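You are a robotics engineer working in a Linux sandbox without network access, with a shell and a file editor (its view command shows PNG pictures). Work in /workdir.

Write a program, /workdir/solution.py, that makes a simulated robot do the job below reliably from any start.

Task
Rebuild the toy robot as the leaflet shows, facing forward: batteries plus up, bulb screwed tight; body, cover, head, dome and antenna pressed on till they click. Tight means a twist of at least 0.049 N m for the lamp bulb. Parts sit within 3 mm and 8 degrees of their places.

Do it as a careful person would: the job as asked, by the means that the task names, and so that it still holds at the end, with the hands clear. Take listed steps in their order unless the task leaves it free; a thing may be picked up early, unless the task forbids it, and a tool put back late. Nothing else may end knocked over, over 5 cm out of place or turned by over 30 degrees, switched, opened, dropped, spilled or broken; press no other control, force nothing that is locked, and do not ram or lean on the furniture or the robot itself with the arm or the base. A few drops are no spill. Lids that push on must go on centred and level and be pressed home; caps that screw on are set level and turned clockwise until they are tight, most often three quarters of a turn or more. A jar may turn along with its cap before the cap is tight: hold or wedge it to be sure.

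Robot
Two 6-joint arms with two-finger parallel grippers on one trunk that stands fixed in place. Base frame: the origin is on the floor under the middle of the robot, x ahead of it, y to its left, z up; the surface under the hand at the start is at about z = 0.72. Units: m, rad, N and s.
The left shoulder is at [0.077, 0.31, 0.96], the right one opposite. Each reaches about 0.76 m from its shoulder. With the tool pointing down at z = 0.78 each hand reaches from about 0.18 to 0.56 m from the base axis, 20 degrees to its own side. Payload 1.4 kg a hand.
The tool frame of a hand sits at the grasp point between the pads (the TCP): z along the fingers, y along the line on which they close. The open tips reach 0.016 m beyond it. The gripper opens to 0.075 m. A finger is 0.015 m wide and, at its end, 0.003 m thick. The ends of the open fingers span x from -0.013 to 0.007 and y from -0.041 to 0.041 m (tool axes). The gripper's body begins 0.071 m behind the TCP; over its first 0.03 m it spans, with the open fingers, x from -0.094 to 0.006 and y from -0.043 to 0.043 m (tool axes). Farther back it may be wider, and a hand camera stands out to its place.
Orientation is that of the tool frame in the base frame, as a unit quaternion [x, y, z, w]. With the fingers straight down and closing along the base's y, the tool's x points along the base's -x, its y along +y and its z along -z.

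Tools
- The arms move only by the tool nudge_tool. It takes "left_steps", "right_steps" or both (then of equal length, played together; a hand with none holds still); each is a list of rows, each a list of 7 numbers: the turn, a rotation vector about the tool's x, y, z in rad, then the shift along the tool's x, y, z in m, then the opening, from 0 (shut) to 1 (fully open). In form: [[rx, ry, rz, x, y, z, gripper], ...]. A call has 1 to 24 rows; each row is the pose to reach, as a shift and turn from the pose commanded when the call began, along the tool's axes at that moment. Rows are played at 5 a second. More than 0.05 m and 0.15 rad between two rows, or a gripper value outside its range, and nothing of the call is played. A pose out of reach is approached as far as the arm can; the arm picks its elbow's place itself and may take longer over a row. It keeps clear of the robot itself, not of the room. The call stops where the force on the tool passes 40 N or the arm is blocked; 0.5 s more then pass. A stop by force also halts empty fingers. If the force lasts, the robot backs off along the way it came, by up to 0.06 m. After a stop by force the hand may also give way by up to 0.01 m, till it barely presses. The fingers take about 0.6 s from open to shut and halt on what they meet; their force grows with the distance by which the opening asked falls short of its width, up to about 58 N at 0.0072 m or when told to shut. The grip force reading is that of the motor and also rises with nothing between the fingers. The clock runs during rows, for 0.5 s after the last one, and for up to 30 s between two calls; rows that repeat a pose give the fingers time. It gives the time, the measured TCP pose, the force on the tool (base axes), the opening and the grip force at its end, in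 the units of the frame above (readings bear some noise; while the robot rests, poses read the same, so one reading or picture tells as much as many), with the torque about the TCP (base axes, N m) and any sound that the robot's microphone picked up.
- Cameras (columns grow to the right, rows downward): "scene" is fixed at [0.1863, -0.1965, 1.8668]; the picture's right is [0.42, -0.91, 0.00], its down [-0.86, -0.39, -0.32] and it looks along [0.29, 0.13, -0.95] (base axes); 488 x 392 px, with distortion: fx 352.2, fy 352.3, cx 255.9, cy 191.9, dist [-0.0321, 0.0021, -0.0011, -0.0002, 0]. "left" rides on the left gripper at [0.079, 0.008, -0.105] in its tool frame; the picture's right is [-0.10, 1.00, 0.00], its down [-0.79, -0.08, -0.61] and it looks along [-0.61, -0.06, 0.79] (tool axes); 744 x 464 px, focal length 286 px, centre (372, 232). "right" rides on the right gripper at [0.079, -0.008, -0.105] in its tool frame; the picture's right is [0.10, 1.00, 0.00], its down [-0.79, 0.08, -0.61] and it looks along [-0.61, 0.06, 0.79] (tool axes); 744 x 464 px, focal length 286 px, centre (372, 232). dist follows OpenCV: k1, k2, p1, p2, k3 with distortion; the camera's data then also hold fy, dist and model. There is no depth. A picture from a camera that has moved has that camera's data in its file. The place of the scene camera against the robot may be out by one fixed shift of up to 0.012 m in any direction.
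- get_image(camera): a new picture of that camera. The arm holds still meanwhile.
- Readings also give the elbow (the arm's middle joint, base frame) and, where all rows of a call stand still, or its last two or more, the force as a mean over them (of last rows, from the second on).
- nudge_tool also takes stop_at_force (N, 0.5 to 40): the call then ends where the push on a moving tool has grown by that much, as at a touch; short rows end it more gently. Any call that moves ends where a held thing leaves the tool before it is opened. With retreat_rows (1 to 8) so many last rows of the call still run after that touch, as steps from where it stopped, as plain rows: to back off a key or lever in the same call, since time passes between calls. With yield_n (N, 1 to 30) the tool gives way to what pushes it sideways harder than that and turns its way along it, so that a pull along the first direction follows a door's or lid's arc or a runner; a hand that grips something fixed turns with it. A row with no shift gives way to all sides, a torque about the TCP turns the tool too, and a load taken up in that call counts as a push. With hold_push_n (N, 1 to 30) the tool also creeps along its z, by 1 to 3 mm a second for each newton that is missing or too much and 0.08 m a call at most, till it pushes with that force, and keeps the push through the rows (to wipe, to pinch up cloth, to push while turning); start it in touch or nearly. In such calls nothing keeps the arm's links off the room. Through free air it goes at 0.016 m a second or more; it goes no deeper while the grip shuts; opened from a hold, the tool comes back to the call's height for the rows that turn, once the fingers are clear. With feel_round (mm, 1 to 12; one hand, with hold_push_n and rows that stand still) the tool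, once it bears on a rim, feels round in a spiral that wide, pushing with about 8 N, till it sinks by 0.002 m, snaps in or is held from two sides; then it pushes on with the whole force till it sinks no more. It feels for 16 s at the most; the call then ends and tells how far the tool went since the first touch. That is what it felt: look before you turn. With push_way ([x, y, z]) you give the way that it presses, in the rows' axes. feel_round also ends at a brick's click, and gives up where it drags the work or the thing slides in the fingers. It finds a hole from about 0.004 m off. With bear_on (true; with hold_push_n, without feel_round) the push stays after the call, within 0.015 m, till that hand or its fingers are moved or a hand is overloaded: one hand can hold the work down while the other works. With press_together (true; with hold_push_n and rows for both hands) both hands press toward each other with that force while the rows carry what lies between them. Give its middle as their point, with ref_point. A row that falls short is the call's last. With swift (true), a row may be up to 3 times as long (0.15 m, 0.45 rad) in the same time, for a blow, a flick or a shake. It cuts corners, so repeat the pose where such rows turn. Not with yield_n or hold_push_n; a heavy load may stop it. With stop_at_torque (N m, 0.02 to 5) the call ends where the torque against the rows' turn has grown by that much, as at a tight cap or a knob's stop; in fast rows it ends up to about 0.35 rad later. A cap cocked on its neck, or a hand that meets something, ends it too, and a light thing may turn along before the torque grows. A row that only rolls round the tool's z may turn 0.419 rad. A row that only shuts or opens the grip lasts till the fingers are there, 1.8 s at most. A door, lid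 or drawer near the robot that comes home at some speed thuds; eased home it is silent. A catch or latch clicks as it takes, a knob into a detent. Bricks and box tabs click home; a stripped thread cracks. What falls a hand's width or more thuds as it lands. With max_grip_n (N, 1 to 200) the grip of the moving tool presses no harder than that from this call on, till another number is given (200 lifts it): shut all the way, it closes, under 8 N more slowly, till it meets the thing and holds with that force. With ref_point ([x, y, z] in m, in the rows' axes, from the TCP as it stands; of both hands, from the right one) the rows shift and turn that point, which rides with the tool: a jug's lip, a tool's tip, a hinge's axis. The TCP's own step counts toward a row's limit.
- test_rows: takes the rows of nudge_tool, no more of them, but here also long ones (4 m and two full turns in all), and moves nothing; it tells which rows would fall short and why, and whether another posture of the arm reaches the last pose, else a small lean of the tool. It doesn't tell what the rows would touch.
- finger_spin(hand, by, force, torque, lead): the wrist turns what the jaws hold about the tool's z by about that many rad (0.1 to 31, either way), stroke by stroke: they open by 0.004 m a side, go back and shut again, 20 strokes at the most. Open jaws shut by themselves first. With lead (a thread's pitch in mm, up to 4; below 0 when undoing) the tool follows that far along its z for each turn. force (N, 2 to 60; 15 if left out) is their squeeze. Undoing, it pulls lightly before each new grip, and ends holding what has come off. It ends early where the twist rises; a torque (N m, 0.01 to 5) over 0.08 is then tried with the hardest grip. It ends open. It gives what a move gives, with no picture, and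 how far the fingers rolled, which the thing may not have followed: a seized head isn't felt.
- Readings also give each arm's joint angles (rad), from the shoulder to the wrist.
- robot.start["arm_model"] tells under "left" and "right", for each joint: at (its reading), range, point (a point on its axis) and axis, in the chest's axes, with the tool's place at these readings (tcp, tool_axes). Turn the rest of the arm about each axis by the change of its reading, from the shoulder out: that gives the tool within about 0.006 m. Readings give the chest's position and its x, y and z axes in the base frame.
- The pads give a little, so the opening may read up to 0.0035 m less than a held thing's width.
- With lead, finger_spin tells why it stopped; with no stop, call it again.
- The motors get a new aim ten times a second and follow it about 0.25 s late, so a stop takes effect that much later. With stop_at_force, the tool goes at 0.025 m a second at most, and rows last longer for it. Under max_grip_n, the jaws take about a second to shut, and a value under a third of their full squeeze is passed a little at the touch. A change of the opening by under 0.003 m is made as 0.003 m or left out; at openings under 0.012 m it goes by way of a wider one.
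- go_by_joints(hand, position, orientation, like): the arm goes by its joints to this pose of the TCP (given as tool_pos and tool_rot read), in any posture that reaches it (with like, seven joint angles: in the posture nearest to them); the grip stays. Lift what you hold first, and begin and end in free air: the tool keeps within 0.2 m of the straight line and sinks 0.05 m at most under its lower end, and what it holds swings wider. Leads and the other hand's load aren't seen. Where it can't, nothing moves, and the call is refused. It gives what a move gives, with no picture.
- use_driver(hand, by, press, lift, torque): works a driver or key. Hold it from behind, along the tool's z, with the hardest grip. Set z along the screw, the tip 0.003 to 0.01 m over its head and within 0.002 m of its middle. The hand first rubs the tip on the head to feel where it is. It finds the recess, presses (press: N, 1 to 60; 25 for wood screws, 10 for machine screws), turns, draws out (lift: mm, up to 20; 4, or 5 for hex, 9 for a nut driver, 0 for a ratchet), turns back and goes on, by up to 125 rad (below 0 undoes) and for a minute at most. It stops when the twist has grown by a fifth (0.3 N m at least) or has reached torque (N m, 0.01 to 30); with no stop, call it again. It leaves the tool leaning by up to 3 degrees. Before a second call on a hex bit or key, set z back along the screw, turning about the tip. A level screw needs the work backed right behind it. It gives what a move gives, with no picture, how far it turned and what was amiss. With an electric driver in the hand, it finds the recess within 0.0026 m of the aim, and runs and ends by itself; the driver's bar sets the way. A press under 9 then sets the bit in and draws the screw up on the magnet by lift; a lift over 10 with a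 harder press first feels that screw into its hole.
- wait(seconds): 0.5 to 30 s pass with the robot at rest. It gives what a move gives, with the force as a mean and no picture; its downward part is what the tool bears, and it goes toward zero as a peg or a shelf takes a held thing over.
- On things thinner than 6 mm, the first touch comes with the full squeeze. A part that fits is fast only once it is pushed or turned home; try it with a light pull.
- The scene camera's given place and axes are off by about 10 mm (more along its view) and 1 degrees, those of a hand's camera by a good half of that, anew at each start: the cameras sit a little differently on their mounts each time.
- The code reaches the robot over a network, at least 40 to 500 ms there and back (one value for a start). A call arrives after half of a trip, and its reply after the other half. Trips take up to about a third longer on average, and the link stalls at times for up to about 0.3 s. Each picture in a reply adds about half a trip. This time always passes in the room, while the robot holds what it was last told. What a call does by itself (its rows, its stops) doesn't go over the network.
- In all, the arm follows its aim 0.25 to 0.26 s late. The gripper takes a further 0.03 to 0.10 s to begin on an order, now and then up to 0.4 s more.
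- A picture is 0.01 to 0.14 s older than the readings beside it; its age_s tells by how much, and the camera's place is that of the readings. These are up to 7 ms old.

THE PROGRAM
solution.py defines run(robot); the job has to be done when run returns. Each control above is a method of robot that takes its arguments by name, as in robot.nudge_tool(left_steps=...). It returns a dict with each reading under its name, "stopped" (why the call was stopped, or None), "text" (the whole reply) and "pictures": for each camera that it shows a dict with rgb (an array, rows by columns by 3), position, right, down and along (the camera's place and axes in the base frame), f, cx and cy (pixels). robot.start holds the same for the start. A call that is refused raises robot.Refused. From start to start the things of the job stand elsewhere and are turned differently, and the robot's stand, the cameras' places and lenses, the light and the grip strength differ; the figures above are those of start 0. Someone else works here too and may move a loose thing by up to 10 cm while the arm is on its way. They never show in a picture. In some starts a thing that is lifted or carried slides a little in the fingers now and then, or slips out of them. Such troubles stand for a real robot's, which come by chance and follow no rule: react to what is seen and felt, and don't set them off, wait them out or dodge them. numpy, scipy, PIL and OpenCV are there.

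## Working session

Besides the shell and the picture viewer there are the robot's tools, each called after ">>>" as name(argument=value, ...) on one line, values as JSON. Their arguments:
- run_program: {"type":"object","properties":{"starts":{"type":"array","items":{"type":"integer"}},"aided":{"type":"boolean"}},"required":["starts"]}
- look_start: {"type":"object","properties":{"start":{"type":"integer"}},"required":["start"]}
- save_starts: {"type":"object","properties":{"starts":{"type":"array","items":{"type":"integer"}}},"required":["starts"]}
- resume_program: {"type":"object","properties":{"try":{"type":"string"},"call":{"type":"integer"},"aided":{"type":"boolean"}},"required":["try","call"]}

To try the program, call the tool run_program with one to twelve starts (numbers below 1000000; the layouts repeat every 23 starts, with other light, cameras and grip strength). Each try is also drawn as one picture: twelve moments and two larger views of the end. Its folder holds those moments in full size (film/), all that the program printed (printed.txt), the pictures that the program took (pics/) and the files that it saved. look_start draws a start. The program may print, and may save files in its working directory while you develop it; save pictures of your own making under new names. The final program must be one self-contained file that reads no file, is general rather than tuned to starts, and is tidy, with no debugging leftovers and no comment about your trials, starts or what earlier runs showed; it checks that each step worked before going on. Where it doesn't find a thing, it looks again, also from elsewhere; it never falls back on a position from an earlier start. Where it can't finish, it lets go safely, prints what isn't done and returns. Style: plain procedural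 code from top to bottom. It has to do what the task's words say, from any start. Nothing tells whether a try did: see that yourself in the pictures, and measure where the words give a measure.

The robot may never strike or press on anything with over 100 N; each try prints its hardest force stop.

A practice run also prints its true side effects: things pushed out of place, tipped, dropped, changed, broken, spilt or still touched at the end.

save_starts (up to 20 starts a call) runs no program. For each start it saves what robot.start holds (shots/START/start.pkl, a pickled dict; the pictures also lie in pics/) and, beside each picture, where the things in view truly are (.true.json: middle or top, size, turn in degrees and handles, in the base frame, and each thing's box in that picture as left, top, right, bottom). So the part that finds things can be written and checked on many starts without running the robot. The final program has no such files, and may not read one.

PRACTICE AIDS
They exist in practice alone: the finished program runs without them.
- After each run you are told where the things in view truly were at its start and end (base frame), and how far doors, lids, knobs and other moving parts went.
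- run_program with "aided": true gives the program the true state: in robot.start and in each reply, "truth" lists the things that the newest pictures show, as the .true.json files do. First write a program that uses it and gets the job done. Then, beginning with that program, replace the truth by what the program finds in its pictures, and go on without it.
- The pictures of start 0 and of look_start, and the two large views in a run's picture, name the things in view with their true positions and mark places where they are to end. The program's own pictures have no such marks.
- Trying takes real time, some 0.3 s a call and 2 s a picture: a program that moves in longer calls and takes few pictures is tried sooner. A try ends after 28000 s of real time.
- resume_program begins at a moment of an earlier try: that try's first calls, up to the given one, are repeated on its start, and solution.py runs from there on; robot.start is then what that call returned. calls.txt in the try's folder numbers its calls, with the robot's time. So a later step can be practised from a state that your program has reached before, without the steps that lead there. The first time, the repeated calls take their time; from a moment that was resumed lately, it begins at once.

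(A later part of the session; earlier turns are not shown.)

```bash
cd /workdir; ls -la . src dev; wc -l src/*
```

```text
.:
total 48
drwxr-xr-x  9 agent agent 4096 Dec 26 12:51 .
drwxr-xr-x 22 root  root  4096 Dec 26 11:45 ..
-rw-r--r--  1 agent agent  225 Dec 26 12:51 build.py
drwxr-xr-x  3 agent agent 4096 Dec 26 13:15 dev
drwxr-xr-x  2 agent agent 4096 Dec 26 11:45 pics
drwxr-xr-x 27 agent agent 4096 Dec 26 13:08 runs
drwxr-xr-x 25 agent agent 4096 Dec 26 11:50 shots
-rw-r--r--  1 agent agent  691 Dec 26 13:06 solution.py
drwxr-xr-x  2 agent agent 4096 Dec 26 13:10 src
drwxr-xr-x  3 agent agent 4096 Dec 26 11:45 start0
drwxr-xr-x  2 agent agent 4096 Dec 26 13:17 tmp

dev:
total 160
drwxr-xr-x 3 agent agent  4096 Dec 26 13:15 .
drwxr-xr-x 9 agent agent  4096 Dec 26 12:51 ..
drwxr-xr-x 2 agent agent  4096 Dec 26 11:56 __pycache__
-rw-r--r-- 1 agent agent  2428 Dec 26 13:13 closeups.py
-rw-r--r-- 1 agent agent  2475 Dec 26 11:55 ex.py
-rw-r--r-- 1 agent agent  1604 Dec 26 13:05 fake.py
-rw-r--r-- 1 agent agent 66382 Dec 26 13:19 full.py
-rw-r--r-- 1 agent agent  3207 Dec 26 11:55 kin.py
-rw-r--r-- 1 agent agent  3633 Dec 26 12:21 meas.py
-rw-r--r-- 1 agent agent   493 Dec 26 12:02 mont.py
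-rw-r--r-- 1 agent agent  4399 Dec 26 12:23 pm.py
-rw-r--r-- 1 agent agent  1867 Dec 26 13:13 rect.py
-rw-r--r-- 1 agent agent   578 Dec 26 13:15 rep.sh
-rw-r--r-- 1 agent agent  1868 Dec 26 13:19 replay.py
-rw-r--r-- 1 agent agent     0 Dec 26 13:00 run_survey.py
-rw-r--r-- 1 agent agent 12425 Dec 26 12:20 see.py
-rw-r--r-- 1 agent agent  6240 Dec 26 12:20 shape.py
-rw-r--r-- 1 agent agent  1023 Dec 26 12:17 shots.py
-rw-r--r-- 1 agent agent   691 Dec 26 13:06 t_survey.py
-rw-r--r-- 1 agent agent  2504 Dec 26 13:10 tools.py

src:
total 84
drwxr-xr-x 2 agent agent  4096 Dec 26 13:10 .
drwxr-xr-x 9 agent agent  4096 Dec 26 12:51 ..
-rw-r--r-- 1 agent agent  6195 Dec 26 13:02 a_geometry.py
-rw-r--r-- 1 agent agent 10738 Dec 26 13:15 b_shapes.py
-rw-r--r-- 1 agent agent 11324 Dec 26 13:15 c_vision.py
-rw-r--r-- 1 agent agent  6164 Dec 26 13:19 d_world.py
-rw-r--r-- 1 agent agent  6714 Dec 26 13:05 e_room.py
-rw-r--r-- 1 agent agent  5765 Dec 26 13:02 f_motion.py
-rw-r--r-- 1 agent agent 19482 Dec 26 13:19 g_sight.py
  174 src/a_geometry.py
  178 src/b_shapes.py
  202 src/c_vision.py
  164 src/d_world.py
  128 src/e_room.py
  118 src/f_motion.py
  336 src/g_sight.py
 1300 total
```

```bash
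cd /workdir; cat src/a_geometry.py src/b_shapes.py
```

```text
"""Rebuilds the toy robot from its leaflet with two soft arms and their hand cameras.

The parts are found by fitting their shapes to the pictures. One filter holds their places together with the
errors of the arms and cameras. Each part is picked up, regripped on the table if need be, lined up over its
seat under both cameras, put in and checked.
"""
import functools
import itertools

import cv2
import numpy as np
from scipy.optimize import lsq_linear
from scipy.sparse.csgraph import dijkstra
from scipy.spatial import ConvexHull
from scipy.spatial.distance import cdist
from scipy.spatial.transform import Rotation

MM, DEG = 0.001, np.pi / 180
TABLE = 0.72
SIDE = {'left': 1.0, 'right': -1.0}
OTHER = {'left': 'right', 'right': 'left'}


# ---------------------------------------------------------------- Poses (4 x 4) and twists (turn, then shift)

def unit(v):
    return v / (np.linalg.norm(v, axis=-1, keepdims=True) + 1e-12)


def shift(v):
    v = np.asarray(v, float)
    T = np.tile(np.eye(4), v.shape[:-1] + (1, 1))
    T[..., :3, 3] = v
    return T


def rise(height):
    return shift(np.multiply.outer(height, [0, 0, 1.0]))


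def turn(axis, angle):
    T = np.tile(np.eye(4), np.shape(angle) + (1, 1))
    i, j = (axis + 1) % 3, (axis + 2) % 3
    T[..., i, i] = T[..., j, j] = np.cos(angle)
    T[..., j, i] = np.sin(angle)
    T[..., i, j] = -T[..., j, i]
    return T


def pose(R, p):
    T = shift(p)
    T[..., :3, :3] = R[..., :3, :3]
    return T


def inv(T):
    R = np.swapaxes(T[..., :3, :3], -1, -2)
    return pose(R, -(R @ T[..., :3, 3:])[..., 0])


def apply(T, points):
    return points @ T[:3, :3].T + T[:3, 3]


def skew(v):
    return np.array([[0, -v[2], v[1]], [v[2], 0, -v[0]], [-v[1], v[0], 0]])


def twist(d):
    return pose(cv2.Rodrigues(np.array(d[:3], float))[0], d[3:])


def untwist(T):
    R = T[:3, :3]
    sine = np.array([R[2, 1] - R[1, 2], R[0, 2] - R[2, 0], R[1, 0] - R[0, 1]]) / 2
    return np.r_[sine if np.trace(R) > 2.9999 else cv2.Rodrigues(R.copy())[0][:, 0], T[:3, 3]]


def angle_of(T):
    return np.arccos(np.clip((T[..., 0, 0] + T[..., 1, 1] + T[..., 2, 2] - 1) / 2, -1, 1))


def adjoint(T):
    A = np.zeros((6, 6))
    A[:3, :3] = A[3:, 3:] = T[:3, :3]
    A[3:, :3] = skew(T[:3, 3]) @ T[:3, :3]
    return A


def spread(degrees, millimetres):
    """The covariance of a twist."""
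    return np.diag(np.r_[np.ones(3) * degrees * DEG, np.ones(3) * millimetres * MM] ** 2)


def spread_about(T, point, degrees, millimetres):
    """The same for a body at T that turns about one of its points, with the figures given along the room's axes."""
    A = adjoint(pose(T[:3, :3].T, point))
    return A @ spread(degrees, millimetres) @ A.T


# ---------------------------------------------------------------- The arms' joints

LINKS = [((0, 0, 0), 2, 1, 0), ((0.02, 0, 0), 1, 1, 0), ((0, 0, 0.264), 1, 1, -90), ((0.245, 0, 0.06), 1, 1, -90),
         ((0, 0, -0.074), 0, -1, 0), ((0, 0, 0), 2, -1, 0)]  # offset, axis, sense, degrees at a reading of nought
DOWN = np.diag([-1.0, 1, -1, 1])
WRIST_TO_TOOL = np.array([0.044, 0, 0.1663])
LOWEST = np.array([-2.4, -1.536, 0.5, -1.536, -1.536, -2.059])
HIGHEST = np.array([2.4, 2.059, 3.054, 1.536, 1.536, 2.059])


def shoulder(hand):
    return np.array([0.06, 0.3 * SIDE[hand], 0.96])


def link_poses(hand, q):
    """The poses of the six links and of the tool, for joint angles of shape (..., 6)."""
    frames = [shift(shoulder(hand))]
    for i, (offset, axis, sense, nought) in enumerate(LINKS):
        frames.append(frames[-1] @ shift(offset) @ turn(axis, sense * q[..., i] + nought * DEG))
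    return frames[1:] + [frames[-1] @ DOWN @ shift(WRIST_TO_TOOL)]


def forward(hand, q):
    return link_poses(hand, q)[6]


def jacobian(hand, q):
    """The twist of the tool, in its own axes, for each joint's turn."""
    frames = link_poses(hand, q)
    back = inv(frames[6])
    return np.array([sense * adjoint(back @ F)[:, axis] for F, (_, axis, sense, _) in zip(frames, LINKS)]).T


def backward(hand, T):
    """The joint angles for tool poses. Out of reach, the elbow comes out straight, which is beyond its range."""
    upper, fore, kink, wrist = 0.264, np.hypot(0.245, 0.06), np.arctan2(0.06, 0.245), 0.074
    x, y, z = np.moveaxis(T[..., :3, 3] - T[..., :3, :3] @ WRIST_TO_TOOL - shoulder(hand), -1, 0)
    swing = np.arctan2(y, x)
    R = turn(2, -swing) @ T
    pitch = np.arctan2(-R[..., 0, 2], -R[..., 2, 2])
    side = -np.arcsin(np.clip(R[..., 1, 2], -1, 1))
    R = turn(0, side) @ turn(1, -pitch) @ R
    out, up = np.hypot(x, y) - 0.02 + wrist * np.sin(pitch), z + wrist * np.cos(pitch)
    cosine = (out ** 2 + up ** 2 - upper ** 2 - fore ** 2) / (2 * upper * fore)
    bend = np.arccos(np.clip(cosine, -1, 1))
    lean = np.arctan2(out, up) - np.arctan2(fore * np.sin(bend), upper + fore * np.cos(bend))
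    return np.stack([swing, lean, bend + kink, pitch + np.pi - lean - bend - kink, side, np.arctan2(R[..., 0, 1], R[..., 1, 1])], -1)


def leeway(q):
    """How far (rad) the joints keep from their ends; below 0 is out of reach."""
    return np.minimum(q - LOWEST, HIGHEST - q).min(-1)


def own_weight(q):
    """About the torque (N m) that the arm's weight puts on each joint."""
    frames = link_poses('left', q)
    weights = [(14, 1, (0, 0, 0.17)), (12, 2, (0.16, 0, 0.05)), (4, 4, (0, 0, 0)), (7, 5, (0, 0, -0.07))]
    torque = np.zeros(q.shape)
    for weight, link, middle in weights:
        point = (frames[link] @ np.r_[middle, 1])[..., :3]
        for i in range(1, link + 1):
            axis, arm = LINKS[i][2] * frames[i][..., :3, LINKS[i][1]], point - frames[i][..., :3, 3]
            torque[..., i] += weight * (axis[..., 1] * arm[..., 0] - axis[..., 0] * arm[..., 1])
    return torque


def read_joints(hand, reply):
    """The joint angles of a reply, sharpened by its finer reading of the tool's position."""
    a, s = reply[hand + '_joint angles'], -SIDE[hand]
    q = np.array([s * a[0], a[1], a[3], a[4], s * (a[5] - np.pi / 2), s * a[6]])
    J = jacobian(hand, q)[3:]
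    miss = apply(inv(forward(hand, q)), np.array(reply[hand + '_tool_pos']))
    return q + J.T @ np.linalg.solve(J @ J.T + 0.003 * np.eye(3), miss)


# ---------------------------------------------------------------- Shapes, made of convex pieces (sizes in mm)

COLOURS = ['any', 'grey', 'dark', 'red', 'teal', 'orange', 'yellow', 'green', 'cream', 'steel', 'glass', 'stripe']
BOTH = (-1, 1)


def solid(points, colour, **more):
    return dict(points=np.array(points, float) * MM, colour=colour, **more)


def block(x, y, z, colour, rounded=0.0, bevel=None, **more):
    """A box given by its spans, with rounded edges, or with a bevel (width, height) at its top or, below 0, its foot."""
    low, high = np.sort([x, y, z], 1).T.astype(float)
    signs = np.array(list(itertools.product(BOTH, repeat=3)))
    points = (low + high) / 2 + signs * ((high - low) / 2 - rounded)
    if rounded:
        ways = unit(np.array([w for w in itertools.product((0, 1, 2.5), repeat=3) if max(w) == 2.5]))
        points = (points[:, None] + rounded * signs[:, None] * ways).reshape(-1, 3)
    if bevel:
        end = signs[:, 2] * bevel[1] > 0
        points = np.vstack([points[~end], points[end] - [0, 0, bevel[1]], points[end] - signs[end] * [bevel[0], bevel[0], 0]])
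    return solid(points, colour, smooth=rounded > 0, **more)


def lathe(profile, colour, at=(0, 0, 0), axis=2, **more):
    """A turned piece from pairs of radius and height."""
    n = 32 if max(r for r, _ in profile) > 10 else 20
    a = np.arange(n) * 2 * np.pi / n
    ring = np.c_[np.cos(a), np.sin(a)] * (1 + 3.3 / n ** 2)
    points = np.vstack([np.c_[r * ring, np.full(n, h)] for r, h in profile])
    return solid(np.roll(points, axis + 1, 1) + at, colour, round=axis == 2, **more)


def rod(radius, low, high, colour, **more):
    return lathe([(radius, low), (radius, high)], colour, **more)


def mark(axis, side, at, size, colour):
    """Paint, or the mouth of a hole, on a face: a rectangle (two sizes) or a disc (a radius)."""
    a = np.arange(20) * np.pi / 10
    flat = np.array([(-1, -1), (1, -1), (1, 1), (-1, 1)]) * size / 2 if np.ndim(size) else size * np.c_[np.cos(a), np.sin(a)]
    return dict(ring=(np.insert(flat, axis, 0, 1) + at) * MM, normal=np.eye(3)[axis] * side, colour=colour)


def part_pieces():
    """The pieces of each kind of thing. The origin is under its middle, and its front is toward -y."""
    base = [block((-40, 40), (-49.5, 49.5), (6, 30), 'teal', 3)]
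    leg = [block((-13, 13), (-15, 15), (0, 50), 'grey')]
    body = [block((-39, 39), (-26.3, 26), (0, 70), 'red'), mark(1, 1, (0, 26, 42), (30, 20), 'any') | dict(faint=True)]
    cover = [block((-39, 39), (-26, 26), (0, 20), 'teal'), block((-6, 6), (-6, 6), (20, 30), 'steel', bevel=(1.5, 2))]
    cover += [mark(1, -1, (x, -26.6, 7.9), 3.7, 'yellow') for x in (-14, 0, 14)]
    head = [block((-25, 25), (-22, 22), (0, 40), 'grey'), rod(16.4, 40, 43, 'red', hollow=True), mark(2, 1, (0, 0, 43), 12.6, 'grey'),
            mark(2, 1, (0, 0, 40), (8.6, 8.6), 'any'), mark(2, -1, (0, 0, 0), (12.5, 12.5), 'any'), mark(1, -1, (0, -22, 10.5), (23.6, 8.4), 'any')]
    panel = [block((-25, 25), (-2, 2), (0, 61), 'cream'), mark(1, -1, (0, -2, 21), (35.4, 5.4), 'any')]
    for s in BOTH:
        base += [block((s * 40, s * 59.5), (-58, 58), (0, 26.7), 'dark', 7), block((s * 16, s * 24), (-4, 4), (30, 94), 'steel', bevel=(2.2, 3.6)),
                 mark(1, -1, (s * 24, -50.5, 17.7), 6.2, 'yellow')] + [mark(0, s, (s * 60, y, 14), 8, 'steel') for y in (-40, -13.4, 13.4, 40)]
        leg += [mark(2, s, (0, 0, 25 + s * 25), (8.5, 8.5), 'any')]
        for z in (17, 25, 33):
            leg += [mark(1, s, (0, s * 15, z), (26, 2.7), 'stripe')] + [mark(0, s, (s * 13, y, z), (7, 2.7), 'stripe') for y in (-11.5, 11.5)]
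        body += [block((s * 31, s * 37.5), (-17.5, 17.5), (70, 75), 'grey', bevel=(1.2, 2.5)),
                 mark(2, 1, (s * 18, 4.3, 70), (15.3, 15.3), 'any'), mark(2, -1, (s * 20, 0, 0), (8.5, 8.5), 'any')]
        cover += [block((s * 39, s * 63), (-12, 12), (4, 20), 'teal'), mark(2, 1, (s * 51, 0, 20), (8.4, 8.4), 'any')]
        head += [rod(6.7, s * 25, s * 28, 'red', at=(0, 0, 21.3), axis=0), mark(1, -1, (s * 9.8, -22, 26.7), 6.6, 'yellow')]
        panel += [mark(1, -1, (s * 9.2, -2, 35.8), 7, 'grey')]
    arm = [block((-10, 30), (-9, 9), (64, 76), 'grey', 3.5), rod(7.4, 18, 64, 'grey', at=(21, 0, 0)), block((16, 26), (-13, 13), (0, 16), 'red', 2)]
    arm += [rod(7.7, z, z + 2.7, 'stripe', at=(21, 0, 0), hollow=True) for z in (29, 36.3, 43.6)]
    ball = np.linspace(0.2, np.pi - 0.2, 9)
    foam = block((-100, 100), (-95, 95), (0, 16), 'grey')
    return dict(
        base=base, leg=leg, body=body, cover=cover, head=head, panel=panel, arm=arm,
        battery=[rod(7.1, 0, 34, 'green'), rod(7.1, 34, 48, 'steel'), rod(2.7, 48, 49, 'steel')],
        bulb=[rod(4, 0, 8, 'any'), lathe([(5.5, 8), (7.3, 12), (7.3, 24), (4, 29)], 'orange')],
        dome=[lathe([(20, 0), (20, 24), (14, 30)], 'glass', smooth=True), rod(7, 30, 39, 'red')]
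        + [mark(2, -1, (0, 0, 0), radius, 'glass') for radius in (17, 19.9)],
        antenna=[rod(2, 0, 8, 'steel'), rod(5.3, 8, 19, 'steel'), rod(1.7, 19, 37, 'steel'), lathe(list(zip(6 * np.sin(ball), 42 - 6 * np.cos(ball))), 'red')],
        tray=[foam] + [mark(2, 1, (x, -65, 16), (16, 16), 'any') for x in (-70, -20)],
        rack=[foam] + [block((x - 11, x + 11), (54, 76), (16, 85), 'grey') for x in (-75, 30)],
        shop=[block((40, 470), (174, 300), (0, 40), 'any'), block((40, 470), (195, 330), (40, 260), 'any'), block((315, 480), (-80, 100), (0, 55), 'any')])


# Cuts through a finger from its tip back: z, then x, inner y and outer y on the camera's side and on the far side.
FINGER = np.array([(15, 5.8, 0.1, 3, -7.1, 0.1, 3), (-9.5, 5, 1.75, 7.45, -29, 0.9, 5.45), (-51, 5.3, 4.3, 24.5, -58, 2.2, 18.5),
                   (-70, 6, 4.3, 25, -94, 2.2, 20)])


def finger_pieces(opening, count=3):
    cuts = [[(x, y, z) for x, inner, outer in np.reshape(sides, (2, 3)) for y in (inner, outer)] for z, *sides in FINGER]
    return [solid((np.array(a + b) + [0, opening / 2, 0]) * [1, s, 1], 'dark', smooth=True) for s in BOTH for a, b in zip(cuts[:count], cuts[1:])]


def points_along(a, b, step):
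    n = max(1, round(np.linalg.norm(b - a) / step))
    return a + (b - a) * ((np.arange(n) + 0.5) / n)[:, None], np.linalg.norm(b - a) / n / step


def hull_of(piece):
    """The piece's hull, its distinct planes, and the plane of each of the hull's triangles."""
    hull = ConvexHull(piece['points'])
    _, first, face = np.unique(np.round(hull.equations * [1, 1, 1, 20], 4) + 0.0, axis=0, return_index=True, return_inverse=True)
    return hull, hull.equations[first], face.ravel()


def screens_of(pieces):
    """What hides the view: planes and corners of the pieces, and balls round them."""
    pieces = [p for p in pieces if 'points' in p and not p.get('hollow')]
    middles = np.array([p['points'].mean(0) for p in pieces])
    return dict(planes=[hull_of(p)[1] for p in pieces], corners=[p['points'] for p in pieces], middles=middles,
                radii=np.array([np.linalg.norm(p['points'] - m, axis=1).max() for p, m in zip(pieces, middles)]))


def prism_of(piece):
    """The upright box or cylinder round a piece: middle, half sizes and the radius by which its plan is grown."""
    low, high = piece['points'].min(0), piece['points'].max(0)
    radius = (high - low)[0] / 2 * bool(piece.get('round'))
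    return np.r_[(low + high) / 2, (high - low) / 2 - [radius, radius, 0], radius]


def buried(screens, points, depth):
    return np.any([(points @ planes[:, :3].T + planes[:, 3]).max(1) < -depth for planes in screens['planes']], 0)


def build(pieces, step=2 * MM, grain=3 * MM):
    """A model: edge points (place, way, the two faces' normals, sharp, weight) and skin points (place, normal, colour)."""
    chance = np.random.default_rng(0)
    solids, marks = [p for p in pieces if 'points' in p], [p for p in pieces if 'ring' in p]
    edges, skin = [], []
    for piece in solids:
        hull, planes, face = hull_of(piece)
        for i, corners in enumerate(hull.simplices):
            normal = planes[face[i], :3]
            for k, j in enumerate(hull.neighbors[i]):
                next_normal = planes[face[j], :3]
                if j > i and normal @ next_normal < 0.9995:
                    a, b = hull.points[np.delete(corners, k)]
                    points, weight = points_along(a, b, step)
                    sharp = normal @ next_normal < 0.75 and not piece.get('smooth')
                    edges += [[*p, *unit(b - a), *normal, *next_normal, sharp, weight] for p in points]
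            a, b, c = hull.points[corners]
            count = int(np.linalg.norm(skew(b - a) @ (c - a)) / 2 / grain ** 2 + chance.random())
            skin += [[*p, *normal, COLOURS.index(piece['colour'])] for p in chance.dirichlet([1, 1, 1], count) @ hull.points[corners]]
    skin = np.array(skin)
    for piece in marks:
        ring, normal = piece['ring'], piece['normal']
        for a, b in zip(ring, np.roll(ring, -1, 0)):
            points, weight = points_along(a, b, step)
            edges += [[*p, *unit(b - a), *normal, *normal, True, weight] for p in points if not piece.get('faint')]
        inward = np.cross(np.roll(ring, -1, 0) - ring, normal)
        inward *= np.sign(inward[0] @ (ring.mean(0) - ring[0]))
        on = (np.abs((skin[:, :3] - ring[0]) @ normal) < 1.1 * MM) & (skin[:, 3:6] @ normal > 0.9)
        skin[on & (skin[:, :3] @ inward.T > (ring * inward).sum(1)).all(1), 6] = COLOURS.index(piece['colour'])
    edges, screens = np.array(edges, float), screens_of(pieces)
    skin = skin[~buried(screens, skin[:, :3] + 0.4 * MM * skin[:, 3:6], 0)]
    corners = np.vstack([piece['points'] for piece in solids])
    corners = corners[ConvexHull(corners).vertices]
    middle = (corners.min(0) + corners.max(0)) / 2
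    return dict(edges=edges[~buried(screens, edges[:, :3], 0.15 * MM)], skin=chance.permutation(skin), screens=screens, corners=corners,
                prisms=np.array([prism_of(piece) for piece in solids]), middle=middle, radius=np.linalg.norm(corners - middle, axis=1).max())


@functools.cache
def model_of(kind):
    return build(part_pieces()[kind], *dict(tray=(4 * MM, 8 * MM), rack=(4 * MM, 8 * MM), shop=(0.1, 0.05)).get(kind, ()))


@functools.cache
def gripper_screens(opening):
    body = [block((-94, 6), (-48, 48), (-92, -62), 'dark'), rod(30, -200, -92, 'dark', at=(-44, 0, 0))]
    return screens_of(finger_pieces(opening) + body)


def finger_model(opening):
    """The fingers' outline as the hand's own camera sees it."""
    model = build(finger_pieces(opening, 2))
    x, z = model['edges'][:, 0] / MM, model['edges'][:, 2] / MM
    return model | dict(edges=model['edges'][(z > -50) & (x > -40) & (np.abs(z - FINGER[1, 0]) > 0.01)])
```

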